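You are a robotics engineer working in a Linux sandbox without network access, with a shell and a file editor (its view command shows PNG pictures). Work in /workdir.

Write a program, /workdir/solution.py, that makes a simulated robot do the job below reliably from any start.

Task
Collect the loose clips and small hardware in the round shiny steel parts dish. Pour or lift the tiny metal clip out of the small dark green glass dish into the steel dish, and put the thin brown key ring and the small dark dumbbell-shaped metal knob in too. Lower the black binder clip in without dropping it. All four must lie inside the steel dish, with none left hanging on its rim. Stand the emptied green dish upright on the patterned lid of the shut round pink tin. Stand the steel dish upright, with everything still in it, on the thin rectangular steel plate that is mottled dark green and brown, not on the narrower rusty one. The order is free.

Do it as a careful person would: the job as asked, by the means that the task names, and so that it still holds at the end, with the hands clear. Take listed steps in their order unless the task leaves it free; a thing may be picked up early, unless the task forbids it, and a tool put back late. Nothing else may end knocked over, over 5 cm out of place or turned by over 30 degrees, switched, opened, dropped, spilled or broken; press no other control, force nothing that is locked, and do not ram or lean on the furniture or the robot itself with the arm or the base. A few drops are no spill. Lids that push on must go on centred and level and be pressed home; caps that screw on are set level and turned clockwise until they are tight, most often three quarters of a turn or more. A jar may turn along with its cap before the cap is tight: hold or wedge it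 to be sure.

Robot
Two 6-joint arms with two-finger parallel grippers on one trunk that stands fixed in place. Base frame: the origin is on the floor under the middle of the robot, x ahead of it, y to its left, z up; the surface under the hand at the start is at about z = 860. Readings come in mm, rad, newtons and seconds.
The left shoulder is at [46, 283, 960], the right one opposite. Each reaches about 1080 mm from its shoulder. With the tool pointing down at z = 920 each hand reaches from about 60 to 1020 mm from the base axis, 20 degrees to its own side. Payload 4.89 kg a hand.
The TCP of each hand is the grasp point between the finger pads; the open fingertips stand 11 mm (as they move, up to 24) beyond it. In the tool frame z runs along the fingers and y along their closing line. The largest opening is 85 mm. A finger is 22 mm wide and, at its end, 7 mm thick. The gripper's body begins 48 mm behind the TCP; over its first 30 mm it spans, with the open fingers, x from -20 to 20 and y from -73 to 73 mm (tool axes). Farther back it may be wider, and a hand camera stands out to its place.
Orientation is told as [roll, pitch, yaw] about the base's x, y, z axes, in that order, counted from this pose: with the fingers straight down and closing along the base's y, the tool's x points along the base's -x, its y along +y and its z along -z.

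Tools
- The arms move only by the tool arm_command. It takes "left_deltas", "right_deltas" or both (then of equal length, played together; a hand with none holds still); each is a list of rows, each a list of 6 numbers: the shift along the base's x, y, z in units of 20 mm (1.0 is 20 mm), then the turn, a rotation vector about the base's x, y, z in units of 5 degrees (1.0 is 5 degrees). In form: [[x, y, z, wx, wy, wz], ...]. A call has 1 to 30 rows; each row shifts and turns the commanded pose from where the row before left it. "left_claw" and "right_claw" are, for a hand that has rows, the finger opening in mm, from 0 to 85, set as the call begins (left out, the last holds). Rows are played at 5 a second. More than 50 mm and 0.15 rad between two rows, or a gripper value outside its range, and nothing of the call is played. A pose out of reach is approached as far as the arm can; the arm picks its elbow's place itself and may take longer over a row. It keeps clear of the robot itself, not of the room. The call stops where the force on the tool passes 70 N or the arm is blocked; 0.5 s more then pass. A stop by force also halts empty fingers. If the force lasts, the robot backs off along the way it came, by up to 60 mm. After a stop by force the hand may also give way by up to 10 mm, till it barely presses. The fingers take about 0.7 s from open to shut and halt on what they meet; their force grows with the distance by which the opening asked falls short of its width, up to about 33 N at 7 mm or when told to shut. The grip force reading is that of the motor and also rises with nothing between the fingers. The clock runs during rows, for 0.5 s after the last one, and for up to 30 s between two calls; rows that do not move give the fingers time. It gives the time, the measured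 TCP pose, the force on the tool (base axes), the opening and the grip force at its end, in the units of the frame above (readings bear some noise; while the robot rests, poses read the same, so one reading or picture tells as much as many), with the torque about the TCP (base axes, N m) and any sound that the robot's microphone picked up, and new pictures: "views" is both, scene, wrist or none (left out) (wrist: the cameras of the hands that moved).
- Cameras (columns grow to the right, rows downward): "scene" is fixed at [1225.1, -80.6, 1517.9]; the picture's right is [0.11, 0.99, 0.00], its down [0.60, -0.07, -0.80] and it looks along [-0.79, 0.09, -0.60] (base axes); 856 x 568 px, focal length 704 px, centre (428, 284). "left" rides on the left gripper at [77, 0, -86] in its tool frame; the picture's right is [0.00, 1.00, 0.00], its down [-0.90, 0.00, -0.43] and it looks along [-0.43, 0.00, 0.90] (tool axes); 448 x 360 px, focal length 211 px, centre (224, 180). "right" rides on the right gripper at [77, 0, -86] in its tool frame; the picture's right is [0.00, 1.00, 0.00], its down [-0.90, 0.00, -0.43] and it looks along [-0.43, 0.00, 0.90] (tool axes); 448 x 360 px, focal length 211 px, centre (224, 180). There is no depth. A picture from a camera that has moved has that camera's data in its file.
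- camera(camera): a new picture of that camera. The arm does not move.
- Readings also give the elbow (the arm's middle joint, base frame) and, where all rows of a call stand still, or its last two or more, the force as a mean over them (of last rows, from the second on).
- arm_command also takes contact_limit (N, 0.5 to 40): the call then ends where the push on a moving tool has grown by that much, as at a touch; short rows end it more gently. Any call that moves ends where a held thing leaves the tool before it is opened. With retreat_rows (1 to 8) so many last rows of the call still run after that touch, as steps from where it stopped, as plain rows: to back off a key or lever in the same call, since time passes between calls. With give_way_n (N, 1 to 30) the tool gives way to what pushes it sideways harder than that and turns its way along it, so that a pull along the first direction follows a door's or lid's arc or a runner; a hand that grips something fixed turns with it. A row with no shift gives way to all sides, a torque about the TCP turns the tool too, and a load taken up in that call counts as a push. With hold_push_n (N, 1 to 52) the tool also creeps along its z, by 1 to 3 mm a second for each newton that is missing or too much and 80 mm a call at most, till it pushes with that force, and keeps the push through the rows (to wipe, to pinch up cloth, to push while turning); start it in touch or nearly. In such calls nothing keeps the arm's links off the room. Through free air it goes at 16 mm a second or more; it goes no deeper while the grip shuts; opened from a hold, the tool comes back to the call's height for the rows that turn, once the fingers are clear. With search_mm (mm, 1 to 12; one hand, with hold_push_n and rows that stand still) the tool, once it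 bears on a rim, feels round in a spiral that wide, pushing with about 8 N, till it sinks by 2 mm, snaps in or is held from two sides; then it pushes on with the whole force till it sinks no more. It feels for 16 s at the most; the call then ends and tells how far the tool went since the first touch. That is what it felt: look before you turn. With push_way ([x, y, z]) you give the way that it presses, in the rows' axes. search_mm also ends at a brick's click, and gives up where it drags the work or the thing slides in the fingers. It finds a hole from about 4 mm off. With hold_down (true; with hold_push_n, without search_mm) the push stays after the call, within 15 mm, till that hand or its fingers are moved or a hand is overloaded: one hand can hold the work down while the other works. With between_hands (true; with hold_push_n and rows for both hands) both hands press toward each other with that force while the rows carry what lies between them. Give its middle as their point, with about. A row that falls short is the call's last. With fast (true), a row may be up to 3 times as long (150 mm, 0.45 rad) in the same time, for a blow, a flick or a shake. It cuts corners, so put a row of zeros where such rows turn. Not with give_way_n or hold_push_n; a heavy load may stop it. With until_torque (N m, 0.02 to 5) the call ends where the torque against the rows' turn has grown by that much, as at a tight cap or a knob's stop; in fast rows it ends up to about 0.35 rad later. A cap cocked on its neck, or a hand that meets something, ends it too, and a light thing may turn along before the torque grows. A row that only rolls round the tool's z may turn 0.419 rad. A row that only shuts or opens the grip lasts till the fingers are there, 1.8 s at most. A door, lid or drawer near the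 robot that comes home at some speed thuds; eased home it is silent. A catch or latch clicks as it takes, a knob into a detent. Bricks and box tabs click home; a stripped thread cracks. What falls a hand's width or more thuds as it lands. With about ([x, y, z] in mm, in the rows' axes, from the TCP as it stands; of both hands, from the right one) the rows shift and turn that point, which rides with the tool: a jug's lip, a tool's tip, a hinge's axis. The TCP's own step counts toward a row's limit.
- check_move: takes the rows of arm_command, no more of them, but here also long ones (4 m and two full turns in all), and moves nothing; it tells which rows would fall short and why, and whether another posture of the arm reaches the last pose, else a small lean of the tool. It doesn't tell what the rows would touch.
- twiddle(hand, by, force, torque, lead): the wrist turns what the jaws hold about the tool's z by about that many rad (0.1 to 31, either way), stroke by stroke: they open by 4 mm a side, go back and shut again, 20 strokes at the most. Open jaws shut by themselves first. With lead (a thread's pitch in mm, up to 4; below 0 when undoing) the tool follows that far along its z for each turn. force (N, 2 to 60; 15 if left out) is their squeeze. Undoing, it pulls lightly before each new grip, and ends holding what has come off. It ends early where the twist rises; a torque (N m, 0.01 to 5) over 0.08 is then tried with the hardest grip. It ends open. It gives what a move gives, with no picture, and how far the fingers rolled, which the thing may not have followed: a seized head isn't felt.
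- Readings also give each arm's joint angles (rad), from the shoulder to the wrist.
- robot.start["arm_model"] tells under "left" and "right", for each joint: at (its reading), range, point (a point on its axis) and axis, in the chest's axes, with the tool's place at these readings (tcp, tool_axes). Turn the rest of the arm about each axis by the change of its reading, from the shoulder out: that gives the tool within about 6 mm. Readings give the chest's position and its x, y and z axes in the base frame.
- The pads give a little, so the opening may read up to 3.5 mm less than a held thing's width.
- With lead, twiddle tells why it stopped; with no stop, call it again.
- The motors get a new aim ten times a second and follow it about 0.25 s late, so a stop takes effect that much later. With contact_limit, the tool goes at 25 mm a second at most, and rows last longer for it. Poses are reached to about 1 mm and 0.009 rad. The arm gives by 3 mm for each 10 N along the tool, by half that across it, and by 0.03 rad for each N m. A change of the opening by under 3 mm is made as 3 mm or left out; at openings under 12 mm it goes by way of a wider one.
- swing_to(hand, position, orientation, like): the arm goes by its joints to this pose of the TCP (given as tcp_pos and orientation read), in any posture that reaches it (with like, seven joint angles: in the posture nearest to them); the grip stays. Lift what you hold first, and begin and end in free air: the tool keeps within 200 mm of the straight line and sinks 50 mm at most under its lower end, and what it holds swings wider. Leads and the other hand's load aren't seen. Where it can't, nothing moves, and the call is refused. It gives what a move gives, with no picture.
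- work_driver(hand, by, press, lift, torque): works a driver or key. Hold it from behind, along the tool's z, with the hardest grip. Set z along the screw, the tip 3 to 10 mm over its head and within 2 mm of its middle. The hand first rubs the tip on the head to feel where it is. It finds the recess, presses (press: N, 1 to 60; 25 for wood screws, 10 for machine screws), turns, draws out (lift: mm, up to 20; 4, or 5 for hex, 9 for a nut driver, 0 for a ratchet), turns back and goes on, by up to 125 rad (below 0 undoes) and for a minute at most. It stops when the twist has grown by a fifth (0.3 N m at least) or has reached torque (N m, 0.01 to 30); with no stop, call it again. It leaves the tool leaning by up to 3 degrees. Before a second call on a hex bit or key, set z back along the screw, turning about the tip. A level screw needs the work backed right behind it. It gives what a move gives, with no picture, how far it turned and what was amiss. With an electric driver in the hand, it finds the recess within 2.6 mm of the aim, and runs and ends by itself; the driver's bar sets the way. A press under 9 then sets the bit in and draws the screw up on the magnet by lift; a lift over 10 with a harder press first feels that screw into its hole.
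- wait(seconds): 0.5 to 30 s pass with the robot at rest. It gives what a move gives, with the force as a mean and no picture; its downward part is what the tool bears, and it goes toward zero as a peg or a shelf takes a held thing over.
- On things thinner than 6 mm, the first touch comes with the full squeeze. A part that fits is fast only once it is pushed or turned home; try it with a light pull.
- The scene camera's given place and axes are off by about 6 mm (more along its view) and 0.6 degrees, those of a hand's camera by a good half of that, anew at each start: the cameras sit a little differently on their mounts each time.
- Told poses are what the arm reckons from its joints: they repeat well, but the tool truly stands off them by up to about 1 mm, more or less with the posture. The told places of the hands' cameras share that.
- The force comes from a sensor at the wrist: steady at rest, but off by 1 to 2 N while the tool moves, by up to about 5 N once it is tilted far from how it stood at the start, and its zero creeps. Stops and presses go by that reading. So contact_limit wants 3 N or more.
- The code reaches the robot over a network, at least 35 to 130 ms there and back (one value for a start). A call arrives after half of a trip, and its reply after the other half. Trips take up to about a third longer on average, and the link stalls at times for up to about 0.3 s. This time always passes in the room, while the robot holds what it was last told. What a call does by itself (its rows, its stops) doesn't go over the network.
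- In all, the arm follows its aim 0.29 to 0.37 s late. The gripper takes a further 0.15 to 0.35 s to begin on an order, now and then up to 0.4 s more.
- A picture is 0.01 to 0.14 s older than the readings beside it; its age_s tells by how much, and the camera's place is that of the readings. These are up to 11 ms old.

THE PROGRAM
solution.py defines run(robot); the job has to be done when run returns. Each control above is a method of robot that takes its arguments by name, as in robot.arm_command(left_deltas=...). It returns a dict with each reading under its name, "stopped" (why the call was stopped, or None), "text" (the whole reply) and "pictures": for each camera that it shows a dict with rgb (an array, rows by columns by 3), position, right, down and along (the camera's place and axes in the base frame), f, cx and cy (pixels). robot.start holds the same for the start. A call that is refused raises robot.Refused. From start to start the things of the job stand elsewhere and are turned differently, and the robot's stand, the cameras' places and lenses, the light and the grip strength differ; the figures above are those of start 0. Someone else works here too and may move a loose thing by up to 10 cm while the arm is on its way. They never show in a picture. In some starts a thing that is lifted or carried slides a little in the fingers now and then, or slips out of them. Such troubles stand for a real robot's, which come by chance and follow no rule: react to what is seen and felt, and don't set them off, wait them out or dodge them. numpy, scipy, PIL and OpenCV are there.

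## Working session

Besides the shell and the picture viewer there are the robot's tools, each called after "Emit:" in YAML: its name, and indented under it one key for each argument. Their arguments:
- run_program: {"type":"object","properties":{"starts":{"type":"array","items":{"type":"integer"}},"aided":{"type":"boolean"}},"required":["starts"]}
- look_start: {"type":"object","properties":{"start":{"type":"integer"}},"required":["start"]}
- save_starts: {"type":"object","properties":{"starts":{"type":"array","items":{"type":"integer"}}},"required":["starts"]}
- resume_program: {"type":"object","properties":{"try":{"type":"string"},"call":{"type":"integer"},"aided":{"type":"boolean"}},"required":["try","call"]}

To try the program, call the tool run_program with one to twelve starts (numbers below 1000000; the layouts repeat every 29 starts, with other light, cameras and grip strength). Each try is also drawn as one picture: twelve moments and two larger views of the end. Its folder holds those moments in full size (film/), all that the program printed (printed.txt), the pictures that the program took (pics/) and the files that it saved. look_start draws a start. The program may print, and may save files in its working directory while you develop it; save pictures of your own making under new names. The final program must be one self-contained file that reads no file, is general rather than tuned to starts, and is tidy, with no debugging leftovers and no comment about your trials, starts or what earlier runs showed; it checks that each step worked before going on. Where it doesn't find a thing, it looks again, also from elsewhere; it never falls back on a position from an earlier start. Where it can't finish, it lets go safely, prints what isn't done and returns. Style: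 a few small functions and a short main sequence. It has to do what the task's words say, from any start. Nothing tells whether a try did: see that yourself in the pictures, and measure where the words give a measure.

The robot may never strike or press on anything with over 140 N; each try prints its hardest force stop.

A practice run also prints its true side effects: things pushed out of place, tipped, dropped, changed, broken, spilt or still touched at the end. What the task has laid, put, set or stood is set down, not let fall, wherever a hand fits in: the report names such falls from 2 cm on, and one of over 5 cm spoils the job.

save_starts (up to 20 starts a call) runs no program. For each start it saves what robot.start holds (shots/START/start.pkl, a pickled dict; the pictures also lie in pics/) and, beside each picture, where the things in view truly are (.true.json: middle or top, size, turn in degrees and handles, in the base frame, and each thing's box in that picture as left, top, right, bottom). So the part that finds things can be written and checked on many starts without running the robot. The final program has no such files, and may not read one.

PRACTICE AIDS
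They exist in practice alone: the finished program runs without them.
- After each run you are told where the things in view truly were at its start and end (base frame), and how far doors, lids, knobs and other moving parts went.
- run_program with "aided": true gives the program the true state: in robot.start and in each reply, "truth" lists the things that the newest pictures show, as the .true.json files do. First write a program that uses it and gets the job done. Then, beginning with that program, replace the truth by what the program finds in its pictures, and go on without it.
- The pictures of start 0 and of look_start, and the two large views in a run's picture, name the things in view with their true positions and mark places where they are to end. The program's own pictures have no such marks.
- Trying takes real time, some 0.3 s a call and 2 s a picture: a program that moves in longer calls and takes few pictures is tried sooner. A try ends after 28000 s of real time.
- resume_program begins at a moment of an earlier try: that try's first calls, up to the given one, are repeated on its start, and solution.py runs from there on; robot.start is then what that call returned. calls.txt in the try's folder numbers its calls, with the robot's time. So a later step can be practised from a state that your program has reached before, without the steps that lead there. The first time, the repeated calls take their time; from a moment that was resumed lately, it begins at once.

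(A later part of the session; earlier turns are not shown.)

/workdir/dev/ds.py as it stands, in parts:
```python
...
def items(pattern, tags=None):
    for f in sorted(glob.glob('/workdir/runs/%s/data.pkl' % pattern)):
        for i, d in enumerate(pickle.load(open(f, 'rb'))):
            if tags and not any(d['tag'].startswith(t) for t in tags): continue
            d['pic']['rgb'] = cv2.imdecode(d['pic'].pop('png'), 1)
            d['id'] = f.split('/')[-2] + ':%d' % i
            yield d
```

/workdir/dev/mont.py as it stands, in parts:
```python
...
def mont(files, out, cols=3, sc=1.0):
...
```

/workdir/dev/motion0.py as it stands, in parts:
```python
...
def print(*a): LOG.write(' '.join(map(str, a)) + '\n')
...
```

```bash
cd /workdir && ls && ls dev runs && cat dev/motion0.py && cat dev/common.py dev/ds.py dev/mont.py
```

```text
dev
pics
runs
shots
solution.py
start0
dev:
a.png
b.png
common.py
ds.py
e1.py
e2.py
e3.py
layouts.txt
lib.py
m0.png
m12.png
m18.png
m24.png
m6.png
mont.py
motion0.py

runs:
003_start0
004_start4
005_start11
006_start0
006_start1
006_start2
007_start0
007_start1
007_start2
007_start3
007_start5
007_start6
008_start36
008_start37
008_start38
008_start39
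008_start41
008_start42
008_start43
008_start44
008_start45
008_start46
008_start47
008_start48
import numpy as np, cv2, pickle
from scipy.spatial.transform import Rotation

TABLE = 860.0
LOG = open('log.txt', 'w', buffering=1)
def print(*a): LOG.write(' '.join(map(str, a)) + '\n')
DATA = []
TRUTH = {}
NAMES = {'binder': 'binder clip', 'ring': 'key ring', 'clip': 'metal clip', 'knob': 'metal knob', 'steel': 'steel parts dish',
         'green': 'dark green dish', 'tin': 'tin lid', 'plate': 'green steel plate', 'scale': 'scale pan'}

def record(tag, r):
    tr = r.get('truth') or []
    for t in tr:
        old = TRUTH.get(t['name'])
        if old and t['name'] in NAMES.values() and np.hypot(*(np.array(old['centre']) - t['centre'])[:2]) > 8:
            print('   moved', t['name'], old['centre'], '->', t['centre'], 'tilt', t.get('tilt'), 'at', tag)
        TRUTH[t['name']] = t
    for cam, p in r.get('pictures', {}).items():
        q = {k: v for k, v in p.items() if k != 'rgb'}
        q['png'] = cv2.imencode('.png', p['rgb'])[1]
        DATA.append(dict(tag=tag, cam=cam, pic=q, truth=dict(TRUTH), seen=[t['name'] for t in tr], read={k: v for k, v in r.items() if k not in ('pictures', 'text', 'truth', 'arm_model')}))

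def turned(v, deg):
    c, s = np.cos(np.radians(deg)), np.sin(np.radians(deg))
    return np.asarray(v, float) @ np.array([[c, s], [-s, c]])
def wrap(a, m=360): return (a + m / 2) % m - m / 2
def reach(w): return float(np.interp(w, [0, 12, 25, 40, 60, 85], [23.7, 24.1, 23.7, 22.2, 18.7, 11]))
def attitude(yaw, lean): return Rotation.from_euler('xyz', [lean, 0, yaw], degrees=True)

class Hand:
    def __init__(s, robot, side):
        s.robot, s.side, s.r = robot, side, robot.start
        s.sign = 1 if side == 'left' else -1
    def read(s, k): return np.array(s.r[f'{s.side}_{k}'], float)
    @property
    def pos(s): return s.read('tcp_pos')
    @property
    def opening(s): return float(s.read('opening'))
    def play(s, rows, claw=None, **kw):
        if claw is not None: kw[f'{s.side}_claw'] = float(claw)
        for i in range(0, len(rows), 30):
            s.r = s.robot.arm_command(**{f'{s.side}_deltas': np.asarray(rows[i:i + 30], float).tolist()}, **kw)
            if s.r['stopped']:
                if 'as was asked' not in s.r['stopped']: print('   STOP', s.r['t'], s.pos, s.opening, s.r['stopped'], '|', s.r['text'].splitlines()[-3:])
                break
        return s.r['stopped']
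    def move(s, pos, yaw=None, lean=None, step=45, **kw):
        now = np.degrees(s.read('orientation'))
        goal = np.array([now[0] if lean is None else lean, 0, now[2] if yaw is None else yaw])
        d = np.asarray(pos, float) - s.pos
        n = int(max(1, np.ceil(np.linalg.norm(d) / step), np.ceil(np.linalg.norm(goal - now) / 8)))
        way = Rotation.from_euler('xyz', np.linspace(now, goal, n + 1), degrees=True)
        turns = (way[1:] * way[:-1].inv()).as_rotvec(degrees=True)
        return s.play(np.c_[np.tile(d / n / 20, (n, 1)), turns / 5], **kw)
    def lift_to(s, z, **kw): return s.move([*s.pos[:2], z], **kw)
    def grip(s, w): s.play(np.zeros((2, 6)), w)
    def look(s, tag):
        r = s.robot.camera(camera=s.side)
        record(tag, r)
    def show(s, tag=''):
        print(tag, s.side, 't', s.r['t'], 'pos', s.pos, 'F', s.read('ft_force'), 'T', s.read('ft_torque'), 'open', s.opening, 'gf', s.read('gripper_force'), 'STOP' if s.r['stopped'] else '')

# grasp point and tool yaw in the truth's frame; opening before; held width; tip clearance; slot; slot yaw
PARTS = {'binder': ((0, -12), 90, 64, 50, 1.0, (12, 13), 90),
         'ring': ((22, -3.5), 0, 26, 8.5, 0.2, (-31, 19), 90),
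         'clip': ((0, 0), 43, 30, 8.5, 2.5, (-4, -20), 90),
         'knob': ((0, 0), 0, 38, 22, 1.0, (24, -21), 90)}

def true(n):
    t = TRUTH[NAMES[n]]
    return np.array(t['centre'][:2]), t.get('yaw'), t
def travel(h, xy, yaw=0, z=1030, **kw):
    if h.pos[2] < 1020: h.lift_to(1030)
    h.move([*xy, z], yaw, 0, **kw)
def overview(h, n):
    for _ in range(2):
        c = true(n)[0]
        travel(h, c + [47, 0], claw=85); h.look('over ' + n)
        if np.linalg.norm(true(n)[0] - c) < 10: break
def pick(h, n):
    off, dy, w0, w1, up, slot, syaw = PARTS[n]
    overview(h, n)
    for _ in range(3):
        c, yaw, t = true(n)
        print(' pick', n, t)
        g = c + turned(off, yaw)
        y = wrap(yaw + dy, 180)
        if n == 'knob' and y > 60: y -= 180
        if h.pos[2] > 1000: h.move([*g, 1030], y, claw=w0)
        h.move([*g, TABLE + 55 + reach(w0)], y, claw=w0); h.look('close ' + n)
        if np.linalg.norm(true(n)[0] - c) < 4: break
    h.lift_to(TABLE + 14 + reach(w0) + (14 if n in ('binder', 'knob') else 5), step=15)
    h.move([*g, TABLE - 3 + reach(w0)], y, step=2, contact_limit=3); h.show('down ' + n)
    h.lift_to(h.pos[2] + reach(w1) - reach(w0) + up)
    h.grip(0); h.show('shut')
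    h.lift_to(TABLE + 48 + reach(w1) + up, step=12); h.show('lifted')
    flip = abs(wrap(y - yaw - dy)) > 90
    return h.opening > 2, flip
def drop_in(h, n, flip):
    off, dy, w0, w1, up, slot, syaw = PARTS[n]
    yaw = {'binder': 90, 'ring': 90}.get(n)
    yaw = np.copysign(90, h.read('orientation')[2]) if yaw is None else -yaw if flip else yaw
    z = h.pos[2]
    if n == 'knob':
        if h.move([h.pos[0] - 130, h.pos[1], z], step=20): return False
    for _ in range(3):
        c = true('steel')[0]
        if h.move([*(c + slot), z], yaw, step=20): return False
        h.look('hold ' + n); print('   held', true(n)[2], h.opening)
        if np.linalg.norm(true('steel')[0] - c) < 4: break
    h.move([*(c + slot), 870 + reach(w1)], yaw, step=3, contact_limit=3); h.show('set ' + n)
    if h.opening < 2: return False
    h.grip(w1 + 8)
    h.lift_to(TABLE + 60 + reach(w1), step=12); h.look('put ' + n); print('   put', true(n)[2], true(n)[0] - true('steel')[0])
    return True
def move_dish(h, n, onto, r, ztip, lean, w0, ztop):
    overview(h, onto)
    overview(h, n)
    lean = -h.sign * lean
    ax = attitude(0, lean).apply([0, 0, -1.])
    for _ in range(3):
        c = true(n)[0]
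        p = np.array([c[0], c[1] + h.sign * r, ztip]) - ax * 24
        h.move(p - ax * 50, 0, lean, claw=w0); h.look('close ' + n)
        if np.linalg.norm(true(n)[0] - c) < 4: break
    h.move(p + ax * (4 if n == 'green' else 0), step=3, contact_limit=3); h.show('down ' + n)
    if n == 'green': h.lift_to(h.pos[2] + .8)
    h.grip(0); h.show('shut')
    p = h.pos; off = p[:2] - c
    z = p[2] + ztop + 14 + (6 if n == 'steel' else 0)
    h.lift_to(z, step=6); h.show('lifted'); h.look('lifted ' + n); print('   held', true(n)[2])
    if h.opening < 1.5: return False
    for stand in (1, 0):
        for _ in range(3):
            c = true(onto)[0]
            d = c + off - h.pos[:2]
            goal = c + off - stand * d / np.linalg.norm(d) * min(np.linalg.norm(d), 110 if n == 'green' else 170)
            if h.move([*goal, z], step=15): return False
            h.look(f'carry{stand} ' + n); print('   held', true(n)[2], h.opening)
            if np.linalg.norm(true(onto)[0] - c) < 4: break
    h.lift_to(p[2] + ztop - 5, step=2, contact_limit=5); h.show('set ' + n)
    h.grip(w0)
    h.move(h.pos - ax * 50, step=10)
    overview(h, n); print('   put', true(n)[2], true(n)[0] - true(onto)[0])
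    return True
def park(h): travel(h, [400, h.sign * 380], z=1080)

def run(robot):
    try:
        record('start', robot.start)
        L, R = Hand(robot, 'left'), Hand(robot, 'right')
        for x in (620, 380):
            for h in (L, R):
                h.move([x, h.sign * 230, 1070], 0, 0); h.look('survey')
        for h in (L, R):
            for yaw in (-80, 80):
                h.move([*(np.array([450, h.sign * 300]) + turned([50, 0], yaw)), 1010], yaw, 0); h.look('calib')
            h.move([450, h.sign * 300, 1030], 0, 0)
        park(L)
        for n in ('binder', 'ring', 'clip', 'knob'):
            h = R if n in ('binder', 'ring') else L
            if n == 'clip': park(R)
            for attempt in range(3):
                ok, flip = pick(h, n)
                if ok and drop_in(h, n, flip): break
                print('FAILED', n); h.look('lost ' + n); print('   lost', true(n)[2])
            if n in ('ring', 'knob'): overview(h, 'steel')
        for attempt in range(3):
            if move_dish(L, 'green', 'tin', 38, 866, 15, 24, 19): break
            print('FAILED green'); L.grip(30); L.look('lost green'); print('   lost', true('green')[2])
        park(L)
        for attempt in range(3):
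            if move_dish(R, 'steel', 'plate', 64, 881, 20, 22, 2): break
            print('FAILED steel'); R.grip(30); R.look('lost steel'); print('   lost', true('steel')[2])
        park(R)
        record('end', robot.camera(camera='scene'))
    finally:
        pickle.dump(DATA, open('data.pkl', 'wb'))
import pickle, json, numpy as np, cv2
def load(s):
    return pickle.load(open(f'/workdir/shots/{s}/start.pkl','rb'))
def truth(s):
    out={}
    for c in ('scene','left','right'):
        for t in json.load(open(f'/workdir/shots/{s}/pics/000_{c}.true.json'))['things']:
            n=t['name']
            if n=='hinge leaf':
                k=[a for a in out if a.startswith('hinge') and out[a]['centre']==t['centre']]
                if k: continue
                n='hinge leaf%d'%len([a for a in out if a.startswith('hinge')])
            out.setdefault(n,t)
    return out
def pic(path):
    p=json.load(open(path+'.json'))
    for k in ('position','right','down','along'): p[k]=np.array(p[k])
    p['rgb']=cv2.imread(path+'.png')[:,:,::-1].copy()
    return p
def project(p,P):
    d=np.asarray(P,float)-p['position']
    z=d@p['along']
    return np.stack([p['cx']+p['f']*(d@p['right'])/z, p['cy']+p['f']*(d@p['down'])/z],-1)
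def rect(p,c,z,half,res,interp=cv2.INTER_CUBIC):
    a=np.arange(-half,half+1e-6,res)
    X,Y=np.meshgrid(c[0]+a,c[1]+a,indexing='ij')
    uv=project(p,np.stack([X,Y,X*0+z],-1)).astype(np.float32)-0.5
    return cv2.remap(p['rgb'],uv[...,0],uv[...,1],interp)
def grid(im,half,res,step=10):
    im=np.ascontiguousarray(im)
    n=im.shape[0]
    for k in np.arange(-(half//step)*step,half+1,step):
        i=int(round((k+half)/res))
        for j in np.arange(-(half//step)*step,half+1,step):
            jj=int(round((j+half)/res))
            cv2.circle(im,(jj,i),1 if (k or j) else 3,(0,255,255),-1)
    return im
import pickle, glob, cv2, numpy as np
def items(pattern, tags=None):
    for f in sorted(glob.glob('/workdir/runs/%s/data.pkl' % pattern)):
        for i, d in enumerate(pickle.load(open(f, 'rb'))):
            if tags and not any(d['tag'].startswith(t) for t in tags): continue
            d['pic']['rgb'] = cv2.imdecode(d['pic'].pop('png'), 1)
            d['id'] = f.split('/')[-2] + ':%d' % i
            yield d
import sys, cv2, numpy as np, os
def mont(files, out, cols=3, sc=1.0):
    ims=[]
    for f in files:
        im=cv2.imread(f) if isinstance(f,str) else f
        im=cv2.resize(im,None,fx=sc,fy=sc,interpolation=cv2.INTER_CUBIC if sc>1 else cv2.INTER_AREA)
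        if isinstance(f,str): cv2.putText(im,os.path.basename(f)[:-4],(4,14),0,0.5,(0,255,255),1)
        ims.append(im)
    H=max(i.shape[0] for i in ims); W=max(i.shape[1] for i in ims)
    ims=[np.pad(i,((0,H-i.shape[0]),(0,W-i.shape[1]),(0,0))) for i in ims]
    while len(ims)%cols: ims.append(ims[0]*0)
    cv2.imwrite(out,np.vstack([np.hstack(ims[i:i+cols]) for i in range(0,len(ims),cols)]))
if __name__=='__main__':
    mont(sys.argv[4:],sys.argv[1],int(sys.argv[2]),float(sys.argv[3]))
```

```bash
cd /workdir && grep -E 'FAILED|STOP [0-9]|moved|lost' runs/008_*/log.txt | head -40; echo; cat runs/008_start41/log.txt | head -200
```

```text
runs/008_start36/log.txt:   moved binder clip [589.0, -397.0, 871.0] -> [321.0, 66.0, 916.0] tilt 1 at hold binder
runs/008_start36/log.txt:   moved key ring [337.0, -364.0, 864.0] -> [277.0, 36.0, 912.0] tilt 0 at hold ring
runs/008_start36/log.txt:   moved metal clip [500.0, 200.0, 868.0] -> [308.0, 20.0, 910.0] tilt 1 at hold clip
runs/008_start36/log.txt:   moved metal knob [666.0, 151.0, 871.0] -> [333.0, 17.0, 919.0] tilt 0 at hold knob
runs/008_start36/log.txt:   moved dark green dish [500.0, 199.0, 899.0] -> [551.0, 247.0, 899.0] tilt 1 at carry1 green
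runs/008_start36/log.txt:   moved dark green dish [551.0, 247.0, 899.0] -> [631.0, 322.0, 899.0] tilt 1 at carry0 green
runs/008_start36/log.txt:   moved binder clip [326.0, 64.0, 883.0] -> [334.0, 63.0, 904.0] tilt 1 at lifted steel
runs/008_start36/log.txt:   moved binder clip [334.0, 63.0, 904.0] -> [495.0, -210.0, 904.0] tilt 1 at carry1 steel
runs/008_start36/log.txt:   moved steel parts dish [313.0, 39.0, 902.0] -> [474.0, -234.0, 902.0] tilt 1 at carry1 steel
runs/008_start36/log.txt:   moved metal clip [309.0, 20.0, 899.0] -> [470.0, -252.0, 899.0] tilt 1 at carry1 steel
runs/008_start36/log.txt:   moved key ring [284.0, 38.0, 900.0] -> [445.0, -235.0, 900.0] tilt 1 at carry1 steel
runs/008_start36/log.txt:   moved metal knob [336.0, 15.0, 906.0] -> [497.0, -258.0, 906.0] tilt 1 at carry1 steel
runs/008_start36/log.txt:   moved binder clip [495.0, -210.0, 904.0] -> [581.0, -358.0, 903.0] tilt 1 at carry0 steel
runs/008_start36/log.txt:   moved steel parts dish [474.0, -234.0, 902.0] -> [561.0, -382.0, 902.0] tilt 1 at carry0 steel
runs/008_start36/log.txt:   moved metal clip [470.0, -252.0, 899.0] -> [556.0, -400.0, 898.0] tilt 1 at carry0 steel
runs/008_start36/log.txt:   moved key ring [445.0, -235.0, 900.0] -> [532.0, -382.0, 899.0] tilt 1 at carry0 steel
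runs/008_start36/log.txt:   moved metal knob [497.0, -258.0, 906.0] -> [583.0, -406.0, 906.0] tilt 1 at carry0 steel
runs/008_start37/log.txt:   moved binder clip [689.0, -209.0, 871.0] -> [429.0, 48.0, 916.0] tilt 0 at hold binder
runs/008_start37/log.txt:   moved key ring [430.0, -250.0, 864.0] -> [387.0, 21.0, 912.0] tilt 0 at hold ring
runs/008_start37/log.txt:   moved metal clip [600.0, 250.0, 868.0] -> [416.0, 2.0, 911.0] tilt 1 at hold clip
runs/008_start37/log.txt:   moved metal knob [766.0, 201.0, 871.0] -> [441.0, 1.0, 919.0] tilt 1 at hold knob
runs/008_start37/log.txt:   moved dark green dish [599.0, 249.0, 899.0] -> [651.0, 298.0, 900.0] tilt 0 at carry1 green
runs/008_start37/log.txt:   moved dark green dish [651.0, 298.0, 900.0] -> [731.0, 373.0, 898.0] tilt 0 at carry0 green
runs/008_start37/log.txt:   moved binder clip [429.0, 49.0, 905.0] -> [542.0, -52.0, 903.0] tilt 1 at carry1 steel
runs/008_start37/log.txt:   moved steel parts dish [414.0, 22.0, 903.0] -> [527.0, -79.0, 901.0] tilt 1 at carry1 steel
runs/008_start37/log.txt:   moved metal clip [411.0, 3.0, 899.0] -> [524.0, -98.0, 897.0] tilt 1 at carry1 steel
runs/008_start37/log.txt:   moved key ring [383.0, 18.0, 899.0] -> [496.0, -83.0, 898.0] tilt 1 at carry1 steel
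runs/008_start37/log.txt:   moved metal knob [439.0, 2.0, 907.0] -> [552.0, -99.0, 906.0] tilt 1 at carry1 steel
runs/008_start37/log.txt:   moved binder clip [542.0, -52.0, 903.0] -> [669.0, -166.0, 904.0] tilt 1 at carry0 steel
runs/008_start37/log.txt:   moved steel parts dish [527.0, -79.0, 901.0] -> [655.0, -193.0, 902.0] tilt 1 at carry0 steel
runs/008_start37/log.txt:   moved metal clip [524.0, -98.0, 897.0] -> [652.0, -213.0, 898.0] tilt 1 at carry0 steel
runs/008_start37/log.txt:   moved key ring [496.0, -83.0, 898.0] -> [623.0, -197.0, 899.0] tilt 1 at carry0 steel
runs/008_start37/log.txt:   moved metal knob [552.0, -99.0, 906.0] -> [679.0, -213.0, 906.0] tilt 1 at carry0 steel
runs/008_start38/log.txt:   moved binder clip [512.0, -390.0, 871.0] -> [404.0, 55.0, 916.0] tilt 1 at hold binder
runs/008_start38/log.txt:   moved key ring [506.0, -7.0, 864.0] -> [362.0, 25.0, 912.0] tilt 4 at hold ring
runs/008_start38/log.txt:   moved metal clip [550.0, 150.0, 868.0] -> [392.0, 9.0, 910.0] tilt 1 at hold clip
runs/008_start38/log.txt:   moved metal knob [716.0, 101.0, 871.0] -> [417.0, 8.0, 920.0] tilt 0 at hold knob
runs/008_start38/log.txt:   moved dark green dish [550.0, 150.0, 899.0] -> [602.0, 198.0, 900.0] tilt 0 at carry1 green
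runs/008_start38/log.txt:   moved dark green dish [602.0, 198.0, 900.0] -> [682.0, 272.0, 900.0] tilt 0 at carry0 green
runs/008_start38/log.txt:   moved binder clip [410.0, 52.0, 904.0] -> [497.0, -238.0, 904.0] tilt 0 at carry1 steel

 pick binder {'name': 'binder clip', 'centre': [528.0, -289.0, 871.0], 'size': [50.0, 52.0, 19.0], 'yaw': 104.0, 'tilt': 0, 'foot_top_z': [862.0, 880.0]}
down binder right t 38.7 pos [ 540.1 -285.9  880.1] F [-0.2  0.3  1.3] T [-0.08 -0.05  0.05] open 64.4 gf 0.3 STOP
shut right t 41.9 pos [ 540.1 -285.9  884. ] F [-0.4 -0.3 -0.1] T [ 0.08 -0.04  0.  ] open 50.0 gf 29.2 
lifted right t 43.4 pos [ 540.1 -285.8  929.4] F [ 0.  -0.4 -0.5] T [ 0.09 -0.03  0.01] open 50.0 gf 28.7 
   moved binder clip [528.0, -289.0, 871.0] -> [401.0, -8.0, 916.0] tilt 1 at hold binder
   held {'name': 'binder clip', 'centre': [401.0, -8.0, 916.0], 'size': [50.0, 52.0, 19.0], 'yaw': -1.0, 'tilt': 1, 'foot_top_z': [906.0, 926.0]} 50.0
set binder right t 50.4 pos [399.9 -20.4 896.4] F [0.1 0.2 1.5] T [0.   0.   0.01] open 50.0 gf 28.4 STOP
   put {'name': 'binder clip', 'centre': [400.0, -8.0, 883.0], 'size': [50.0, 52.0, 19.0], 'yaw': -1.0, 'tilt': 0, 'foot_top_z': [874.0, 892.0]} [12. 26.]
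 pick ring {'name': 'key ring', 'centre': [254.0, -212.0, 864.0], 'size': [57.0, 29.0, 9.0], 'yaw': 76.0, 'tilt': 0, 'foot_top_z': [860.0, 869.0]}
down ring right t 66.2 pos [ 263.8 -191.2  883.8] F [-0.4  0.   0.3] T [ 0.06 -0.07  0.02] open 26.4 gf 0.2 STOP
shut right t 68.6 pos [ 263.6 -191.1  884.8] F [-0.6  0.2 -0.1] T [ 0.01 -0.09  0.03] open 0.0 gf 23.6 
lifted right t 70.1 pos [ 263.3 -191.3  931.4] F [-0.9  0.2 -0.9] T [-0.03 -0.13  0.  ] open 0.0 gf 23.1 
FAILED ring
   moved key ring [254.0, -212.0, 864.0] -> [306.0, -168.0, 864.0] tilt 0 at lost ring
   lost {'name': 'key ring', 'centre': [306.0, -168.0, 864.0], 'size': [57.0, 29.0, 9.0], 'yaw': 68.0, 'tilt': 0, 'foot_top_z': [860.0, 869.0]}
 pick ring {'name': 'key ring', 'centre': [306.0, -168.0, 864.0], 'size': [57.0, 29.0, 9.0], 'yaw': 68.0, 'tilt': 0, 'foot_top_z': [860.0, 869.0]}
down ring right t 82.5 pos [ 318.1 -148.7  883.9] F [-0.1  0.5  1.1] T [-0.03 -0.03  0.03] open 26.0 gf 0.0 STOP
shut right t 84.9 pos [ 317.9 -148.8  884.8] F [0.1 0.2 0.8] T [-0.01 -0.03  0.02] open 8.4 gf 28.4 
lifted right t 86.4 pos [ 317.6 -149.   931.7] F [ 0.   0.4 -0.4] T [-0.01  0.01  0.01] open 8.4 gf 28.8 
   moved key ring [306.0, -168.0, 864.0] -> [357.0, -37.0, 911.0] tilt 1 at hold ring
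   held {'name': 'key ring', 'centre': [357.0, -37.0, 911.0], 'size': [57.0, 29.0, 9.0], 'yaw': 95.0, 'tilt': 1, 'foot_top_z': [906.0, 916.0]} 8.4
set ring right t 91.8 pos [357.4 -14.7 898.8] F [-0.4  0.9  0.5] T [-0.09 -0.05  0.03] open 8.4 gf 28.8 STOP
   put {'name': 'key ring', 'centre': [357.0, -37.0, 878.0], 'size': [57.0, 29.0, 9.0], 'yaw': 95.0, 'tilt': 0, 'foot_top_z': [874.0, 883.0]} [-31.  -3.]
 pick clip {'name': 'metal clip', 'centre': [500.0, 250.0, 868.0], 'size': [14.0, 25.0, 6.0], 'yaw': 90.0, 'tilt': 0, 'foot_top_z': [865.0, 871.0]}
down clip left t 110.4 pos [500.8 249.8 888.2] F [-0.7 -0.2  2.4] T [-0.02 -0.09  0.02] open 29.6 gf 0.3 STOP
shut left t 112.8 pos [500.5 249.7 891.3] F [ 0.2 -0.3  0.6] T [0.05 0.04 0.  ] open 8.4 gf 28.8 
lifted left t 114.3 pos [500.  249.8 934.5] F [-0.5  0.1  0.9] T [-0.01 -0.06 -0.01] open 8.4 gf 29.0 
   moved metal clip [500.0, 250.0, 868.0] -> [388.0, -53.0, 911.0] tilt 0 at hold clip
   held {'name': 'metal clip', 'centre': [388.0, -53.0, 911.0], 'size': [14.0, 25.0, 6.0], 'yaw': 49.0, 'tilt': 0, 'foot_top_z': [908.0, 914.0]} 8.4
set clip left t 121.9 pos [384.7 -54.7 900.2] F [0.1 0.5 1.2] T [-0.1   0.    0.02] open 8.4 gf 28.9 STOP
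   put {'name': 'metal clip', 'centre': [388.0, -54.0, 877.0], 'size': [14.0, 25.0, 6.0], 'yaw': 49.0, 'tilt': 0, 'foot_top_z': [874.0, 880.0]} [  0. -20.]
 pick knob {'name': 'metal knob', 'centre': [666.0, 201.0, 871.0], 'size': [33.0, 23.0, 22.0], 'yaw': 90.0, 'tilt': 0, 'foot_top_z': [860.0, 882.0]}
down knob left t 138.8 pos [666.  201.  882.5] F [-0.8  0.   1.5] T [ 0.03 -0.12  0.  ] open 38.0 gf 0.0 STOP
shut left t 141.3 pos [666.1 201.  884.5] F [-0.1 -0.2  0.9] T [ 0.01 -0.02  0.  ] open 22.0 gf 29.2 
lifted left t 143.1 pos [665.8 200.9 933.3] F [ 0.1 -0.5 -0.3] T [ 0.08  0.03 -0.01] open 22.0 gf 28.8 
   moved metal knob [666.0, 201.0, 871.0] -> [412.0, -56.0, 920.0] tilt 0 at hold knob
   held {'name': 'metal knob', 'centre': [412.0, -56.0, 920.0], 'size': [33.0, 23.0, 22.0], 'yaw': 88.0, 'tilt': 0, 'foot_top_z': [909.0, 931.0]} 22.0
set knob left t 152.4 pos [412.7 -55.9 898.5] F [-0.2 -0.3  1.8] T [ 0.02 -0.06  0.01] open 22.0 gf 29.2 STOP
   put {'name': 'metal knob', 'centre': [413.0, -56.0, 885.0], 'size': [33.0, 23.0, 22.0], 'yaw': 88.0, 'tilt': 0, 'foot_top_z': [874.0, 896.0]} [ 25. -22.]
down green left t 171.2 pos [499.7 294.2 887.3] F [0.7 0.5 1.8] T [-0.03  0.02  0.01] open 23.6 gf 0.1 STOP
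shut left t 173.6 pos [499.3 294.  888. ] F [ 0.3 -0.5  1.3] T [0.01 0.02 0.03] open 8.4 gf 28.8 
lifted left t 175.5 pos [500.2 294.2 920.8] F [ 0.9 -0.5 -0.7] T [ 0.13  0.11 -0.04] open 8.4 gf 28.6 
   held {'name': 'dark green dish', 'centre': [500.0, 250.0, 899.0], 'size': [88.0, 86.0, 12.0], 'yaw': 90.0, 'tilt': 0, 'foot_top_z': [892.0, 906.0]}
   moved dark green dish [500.0, 250.0, 899.0] -> [551.0, 297.0, 899.0] tilt 0 at carry1 green
   held {'name': 'dark green dish', 'centre': [551.0, 297.0, 899.0], 'size': [88.0, 86.0, 12.0], 'yaw': 90.0, 'tilt': 0, 'foot_top_z': [892.0, 906.0]} 8.4
   moved dark green dish [551.0, 297.0, 899.0] -> [632.0, 372.0, 900.0] tilt 0 at carry0 green
   held {'name': 'dark green dish', 'centre': [632.0, 372.0, 900.0], 'size': [88.0, 86.0, 12.0], 'yaw': 90.0, 'tilt': 0, 'foot_top_z': [894.0, 906.0]} 8.4
set green left t 182.3 pos [632.3 416.9 907.1] F [ 1.1 -0.2  0.9] T [0.1  0.08 0.01] open 8.4 gf 28.3 STOP
   put {'name': 'dark green dish', 'centre': [632.0, 372.0, 885.0], 'size': [88.0, 86.0, 12.0], 'yaw': 90.0, 'tilt': 0, 'foot_top_z': [879.0, 892.0]} [ 0. -1.]
down steel right t 201.0 pos [ 387.9 -106.5  904.4] F [0.6 0.8 0.3] T [-0.04  0.08  0.07] open 22.0 gf 0.0 
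shut right t 202.5 pos [ 388.  -106.5  904.1] F [0.5 0.6 0.4] T [-0.16  0.05  0.  ] open 3.2 gf 24.7 
lifted right t 204.0 pos [ 388.3 -106.7  926.6] F [ 0.6  0.6 -4. ] T [-0.26  0.08  0.07] open 3.2 gf 25.0 
   held {'name': 'steel parts dish', 'centre': [385.0, -34.0, 903.0], 'size': [150.0, 146.0, 42.0], 'yaw': 128.0, 'tilt': 0, 'foot_top_z': [881.0, 925.0]}
   moved binder clip [400.0, -7.0, 905.0] -> [459.0, -141.0, 904.0] tilt 1 at carry1 steel
   moved steel parts dish [385.0, -34.0, 903.0] -> [444.0, -167.0, 902.0] tilt 1 at carry1 steel
   moved metal clip [383.0, -53.0, 899.0] -> [442.0, -187.0, 898.0] tilt 1 at carry1 steel
   moved key ring [354.0, -38.0, 900.0] -> [413.0, -172.0, 899.0] tilt 1 at carry1 steel
   moved metal knob [411.0, -54.0, 907.0] -> [470.0, -188.0, 906.0] tilt 1 at carry1 steel
   held {'name': 'steel parts dish', 'centre': [444.0, -167.0, 902.0], 'size': [150.0, 146.0, 42.0], 'yaw': 128.0, 'tilt': 1, 'foot_top_z': [880.0, 924.0]} 3.2
   moved binder clip [459.0, -141.0, 904.0] -> [528.0, -297.0, 904.0] tilt 1 at carry0 steel
   moved steel parts dish [444.0, -167.0, 902.0] -> [513.0, -324.0, 902.0] tilt 1 at carry0 steel
   moved metal clip [442.0, -187.0, 898.0] -> [511.0, -343.0, 898.0] tilt 1 at carry0 steel
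   moved key ring [413.0, -172.0, 899.0] -> [482.0, -328.0, 899.0] tilt 1 at carry0 steel
   moved metal knob [470.0, -188.0, 906.0] -> [539.0, -345.0, 906.0] tilt 1 at carry0 steel
   held {'name': 'steel parts dish', 'centre': [513.0, -324.0, 902.0], 'size': [150.0, 146.0, 42.0], 'yaw': 128.0, 'tilt': 1, 'foot_top_z': [880.0, 924.0]} 3.2
set steel right t 213.2 pos [ 516.1 -397.1  905.8] F [ 0.5  1.1 -2.9] T [-0.37 -0.02  0.03] open 3.2 gf 24.5 STOP
   put {'name': 'steel parts dish', 'centre': [512.0, -324.0, 883.0], 'size': [150.0, 146.0, 42.0], 'yaw': 128.0, 'tilt': 0, 'foot_top_z': [862.0, 904.0]} [-4.  0.]
```

```bash
cd /workdir/dev && grep -E 'FAILED|STOP [0-9]|lost' ../runs/008_*/log.txt | cut -c1-200; grep -E 'moved' ../runs/008_*/log.txt | grep -vE 'at (hold|carry|lifted)' | cut -c1-200; cat > t1.py <<'E'
from ds import *; from mont import mont
ims=[]
for d in items('008_start41'):
    if 'ring' in d['tag']:
        im=d['pic']['rgb'][:,:,::-1].copy(); cv2.putText(im,d['tag']+str('key ring' in d['seen']),(4,14),0,0.5,(0,255,255),1); ims.append(im)
mont(ims,'a.png',3,1)
E
python t1.py
```

```text
../runs/008_start41/log.txt:FAILED ring
../runs/008_start41/log.txt:   moved key ring [254.0, -212.0, 864.0] -> [306.0, -168.0, 864.0] tilt 0 at lost ring
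../runs/008_start41/log.txt:   lost {'name': 'key ring', 'centre': [306.0, -168.0, 864.0], 'size': [57.0, 29.0, 9.0], 'yaw': 68.0, 'tilt': 0, 'foot_top_z': [860.0, 869.0]}
../runs/008_start41/log.txt:   moved key ring [254.0, -212.0, 864.0] -> [306.0, -168.0, 864.0] tilt 0 at lost ring
```

View /workdir/dev/a.png

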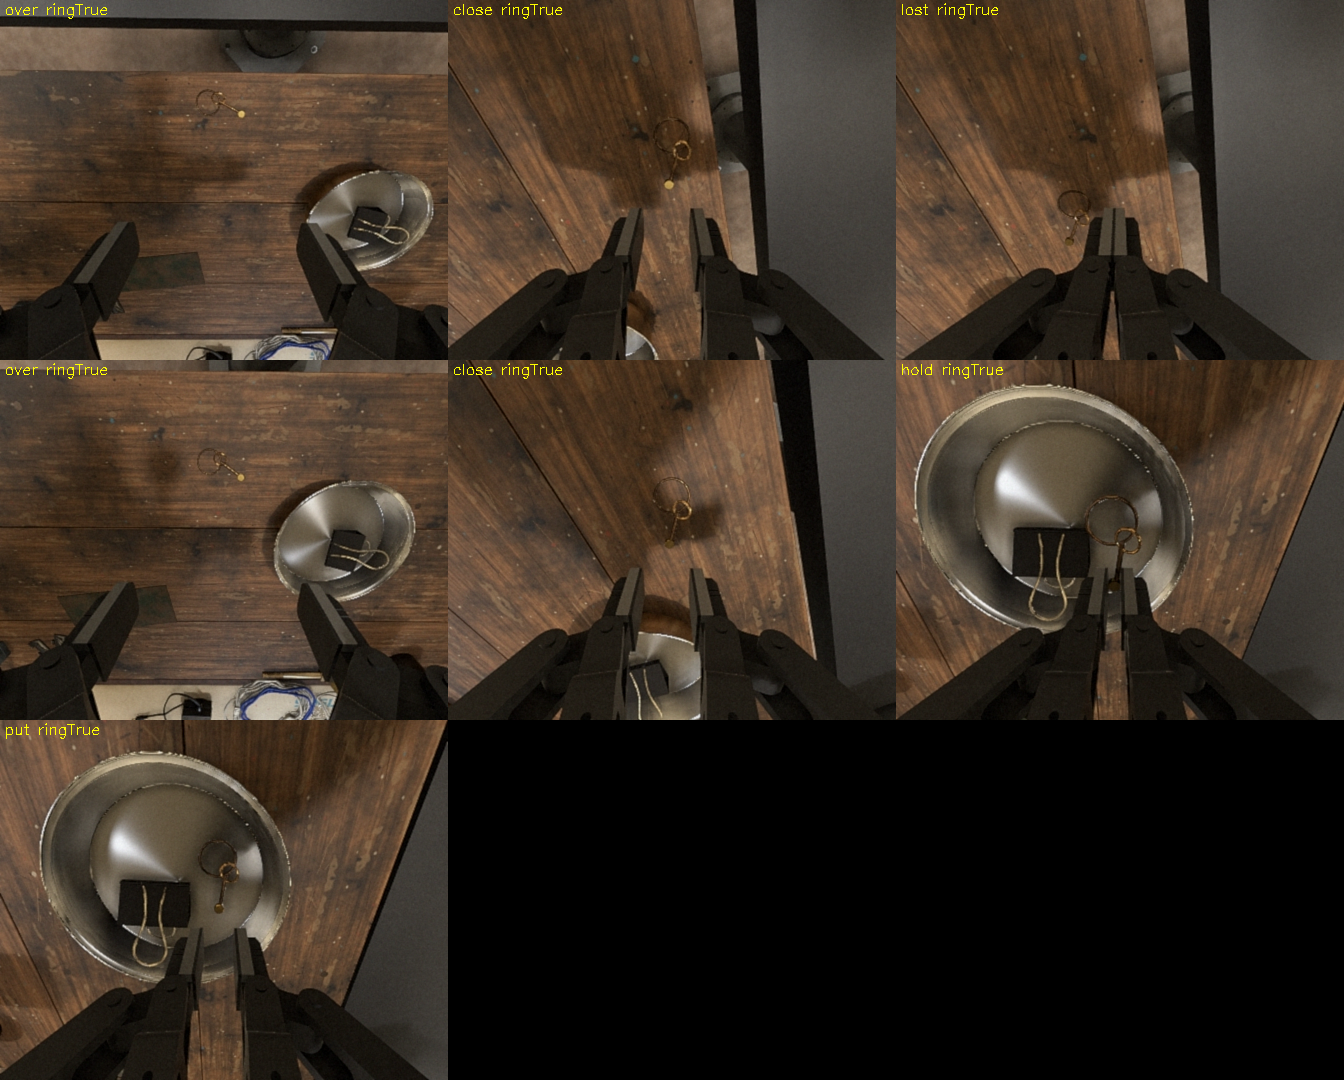

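```bash
cd /workdir/dev && cat > t2.py <<'E'
import sys
from ds import *; from mont import mont
ims=[]
for d in items(sys.argv[1]):
    if d['cam']=='scene': continue
    im=d['pic']['rgb'][:,:,::-1].copy(); cv2.putText(im,d['tag'],(4,18),0,0.7,(0,255,255),2); ims.append(im)
print(len(ims))
mont(ims[:20],'a.png',5,0.8); mont(ims[20:],'b.png',5,0.8)
E
python t2.py 008_start42
```

```text
42
```

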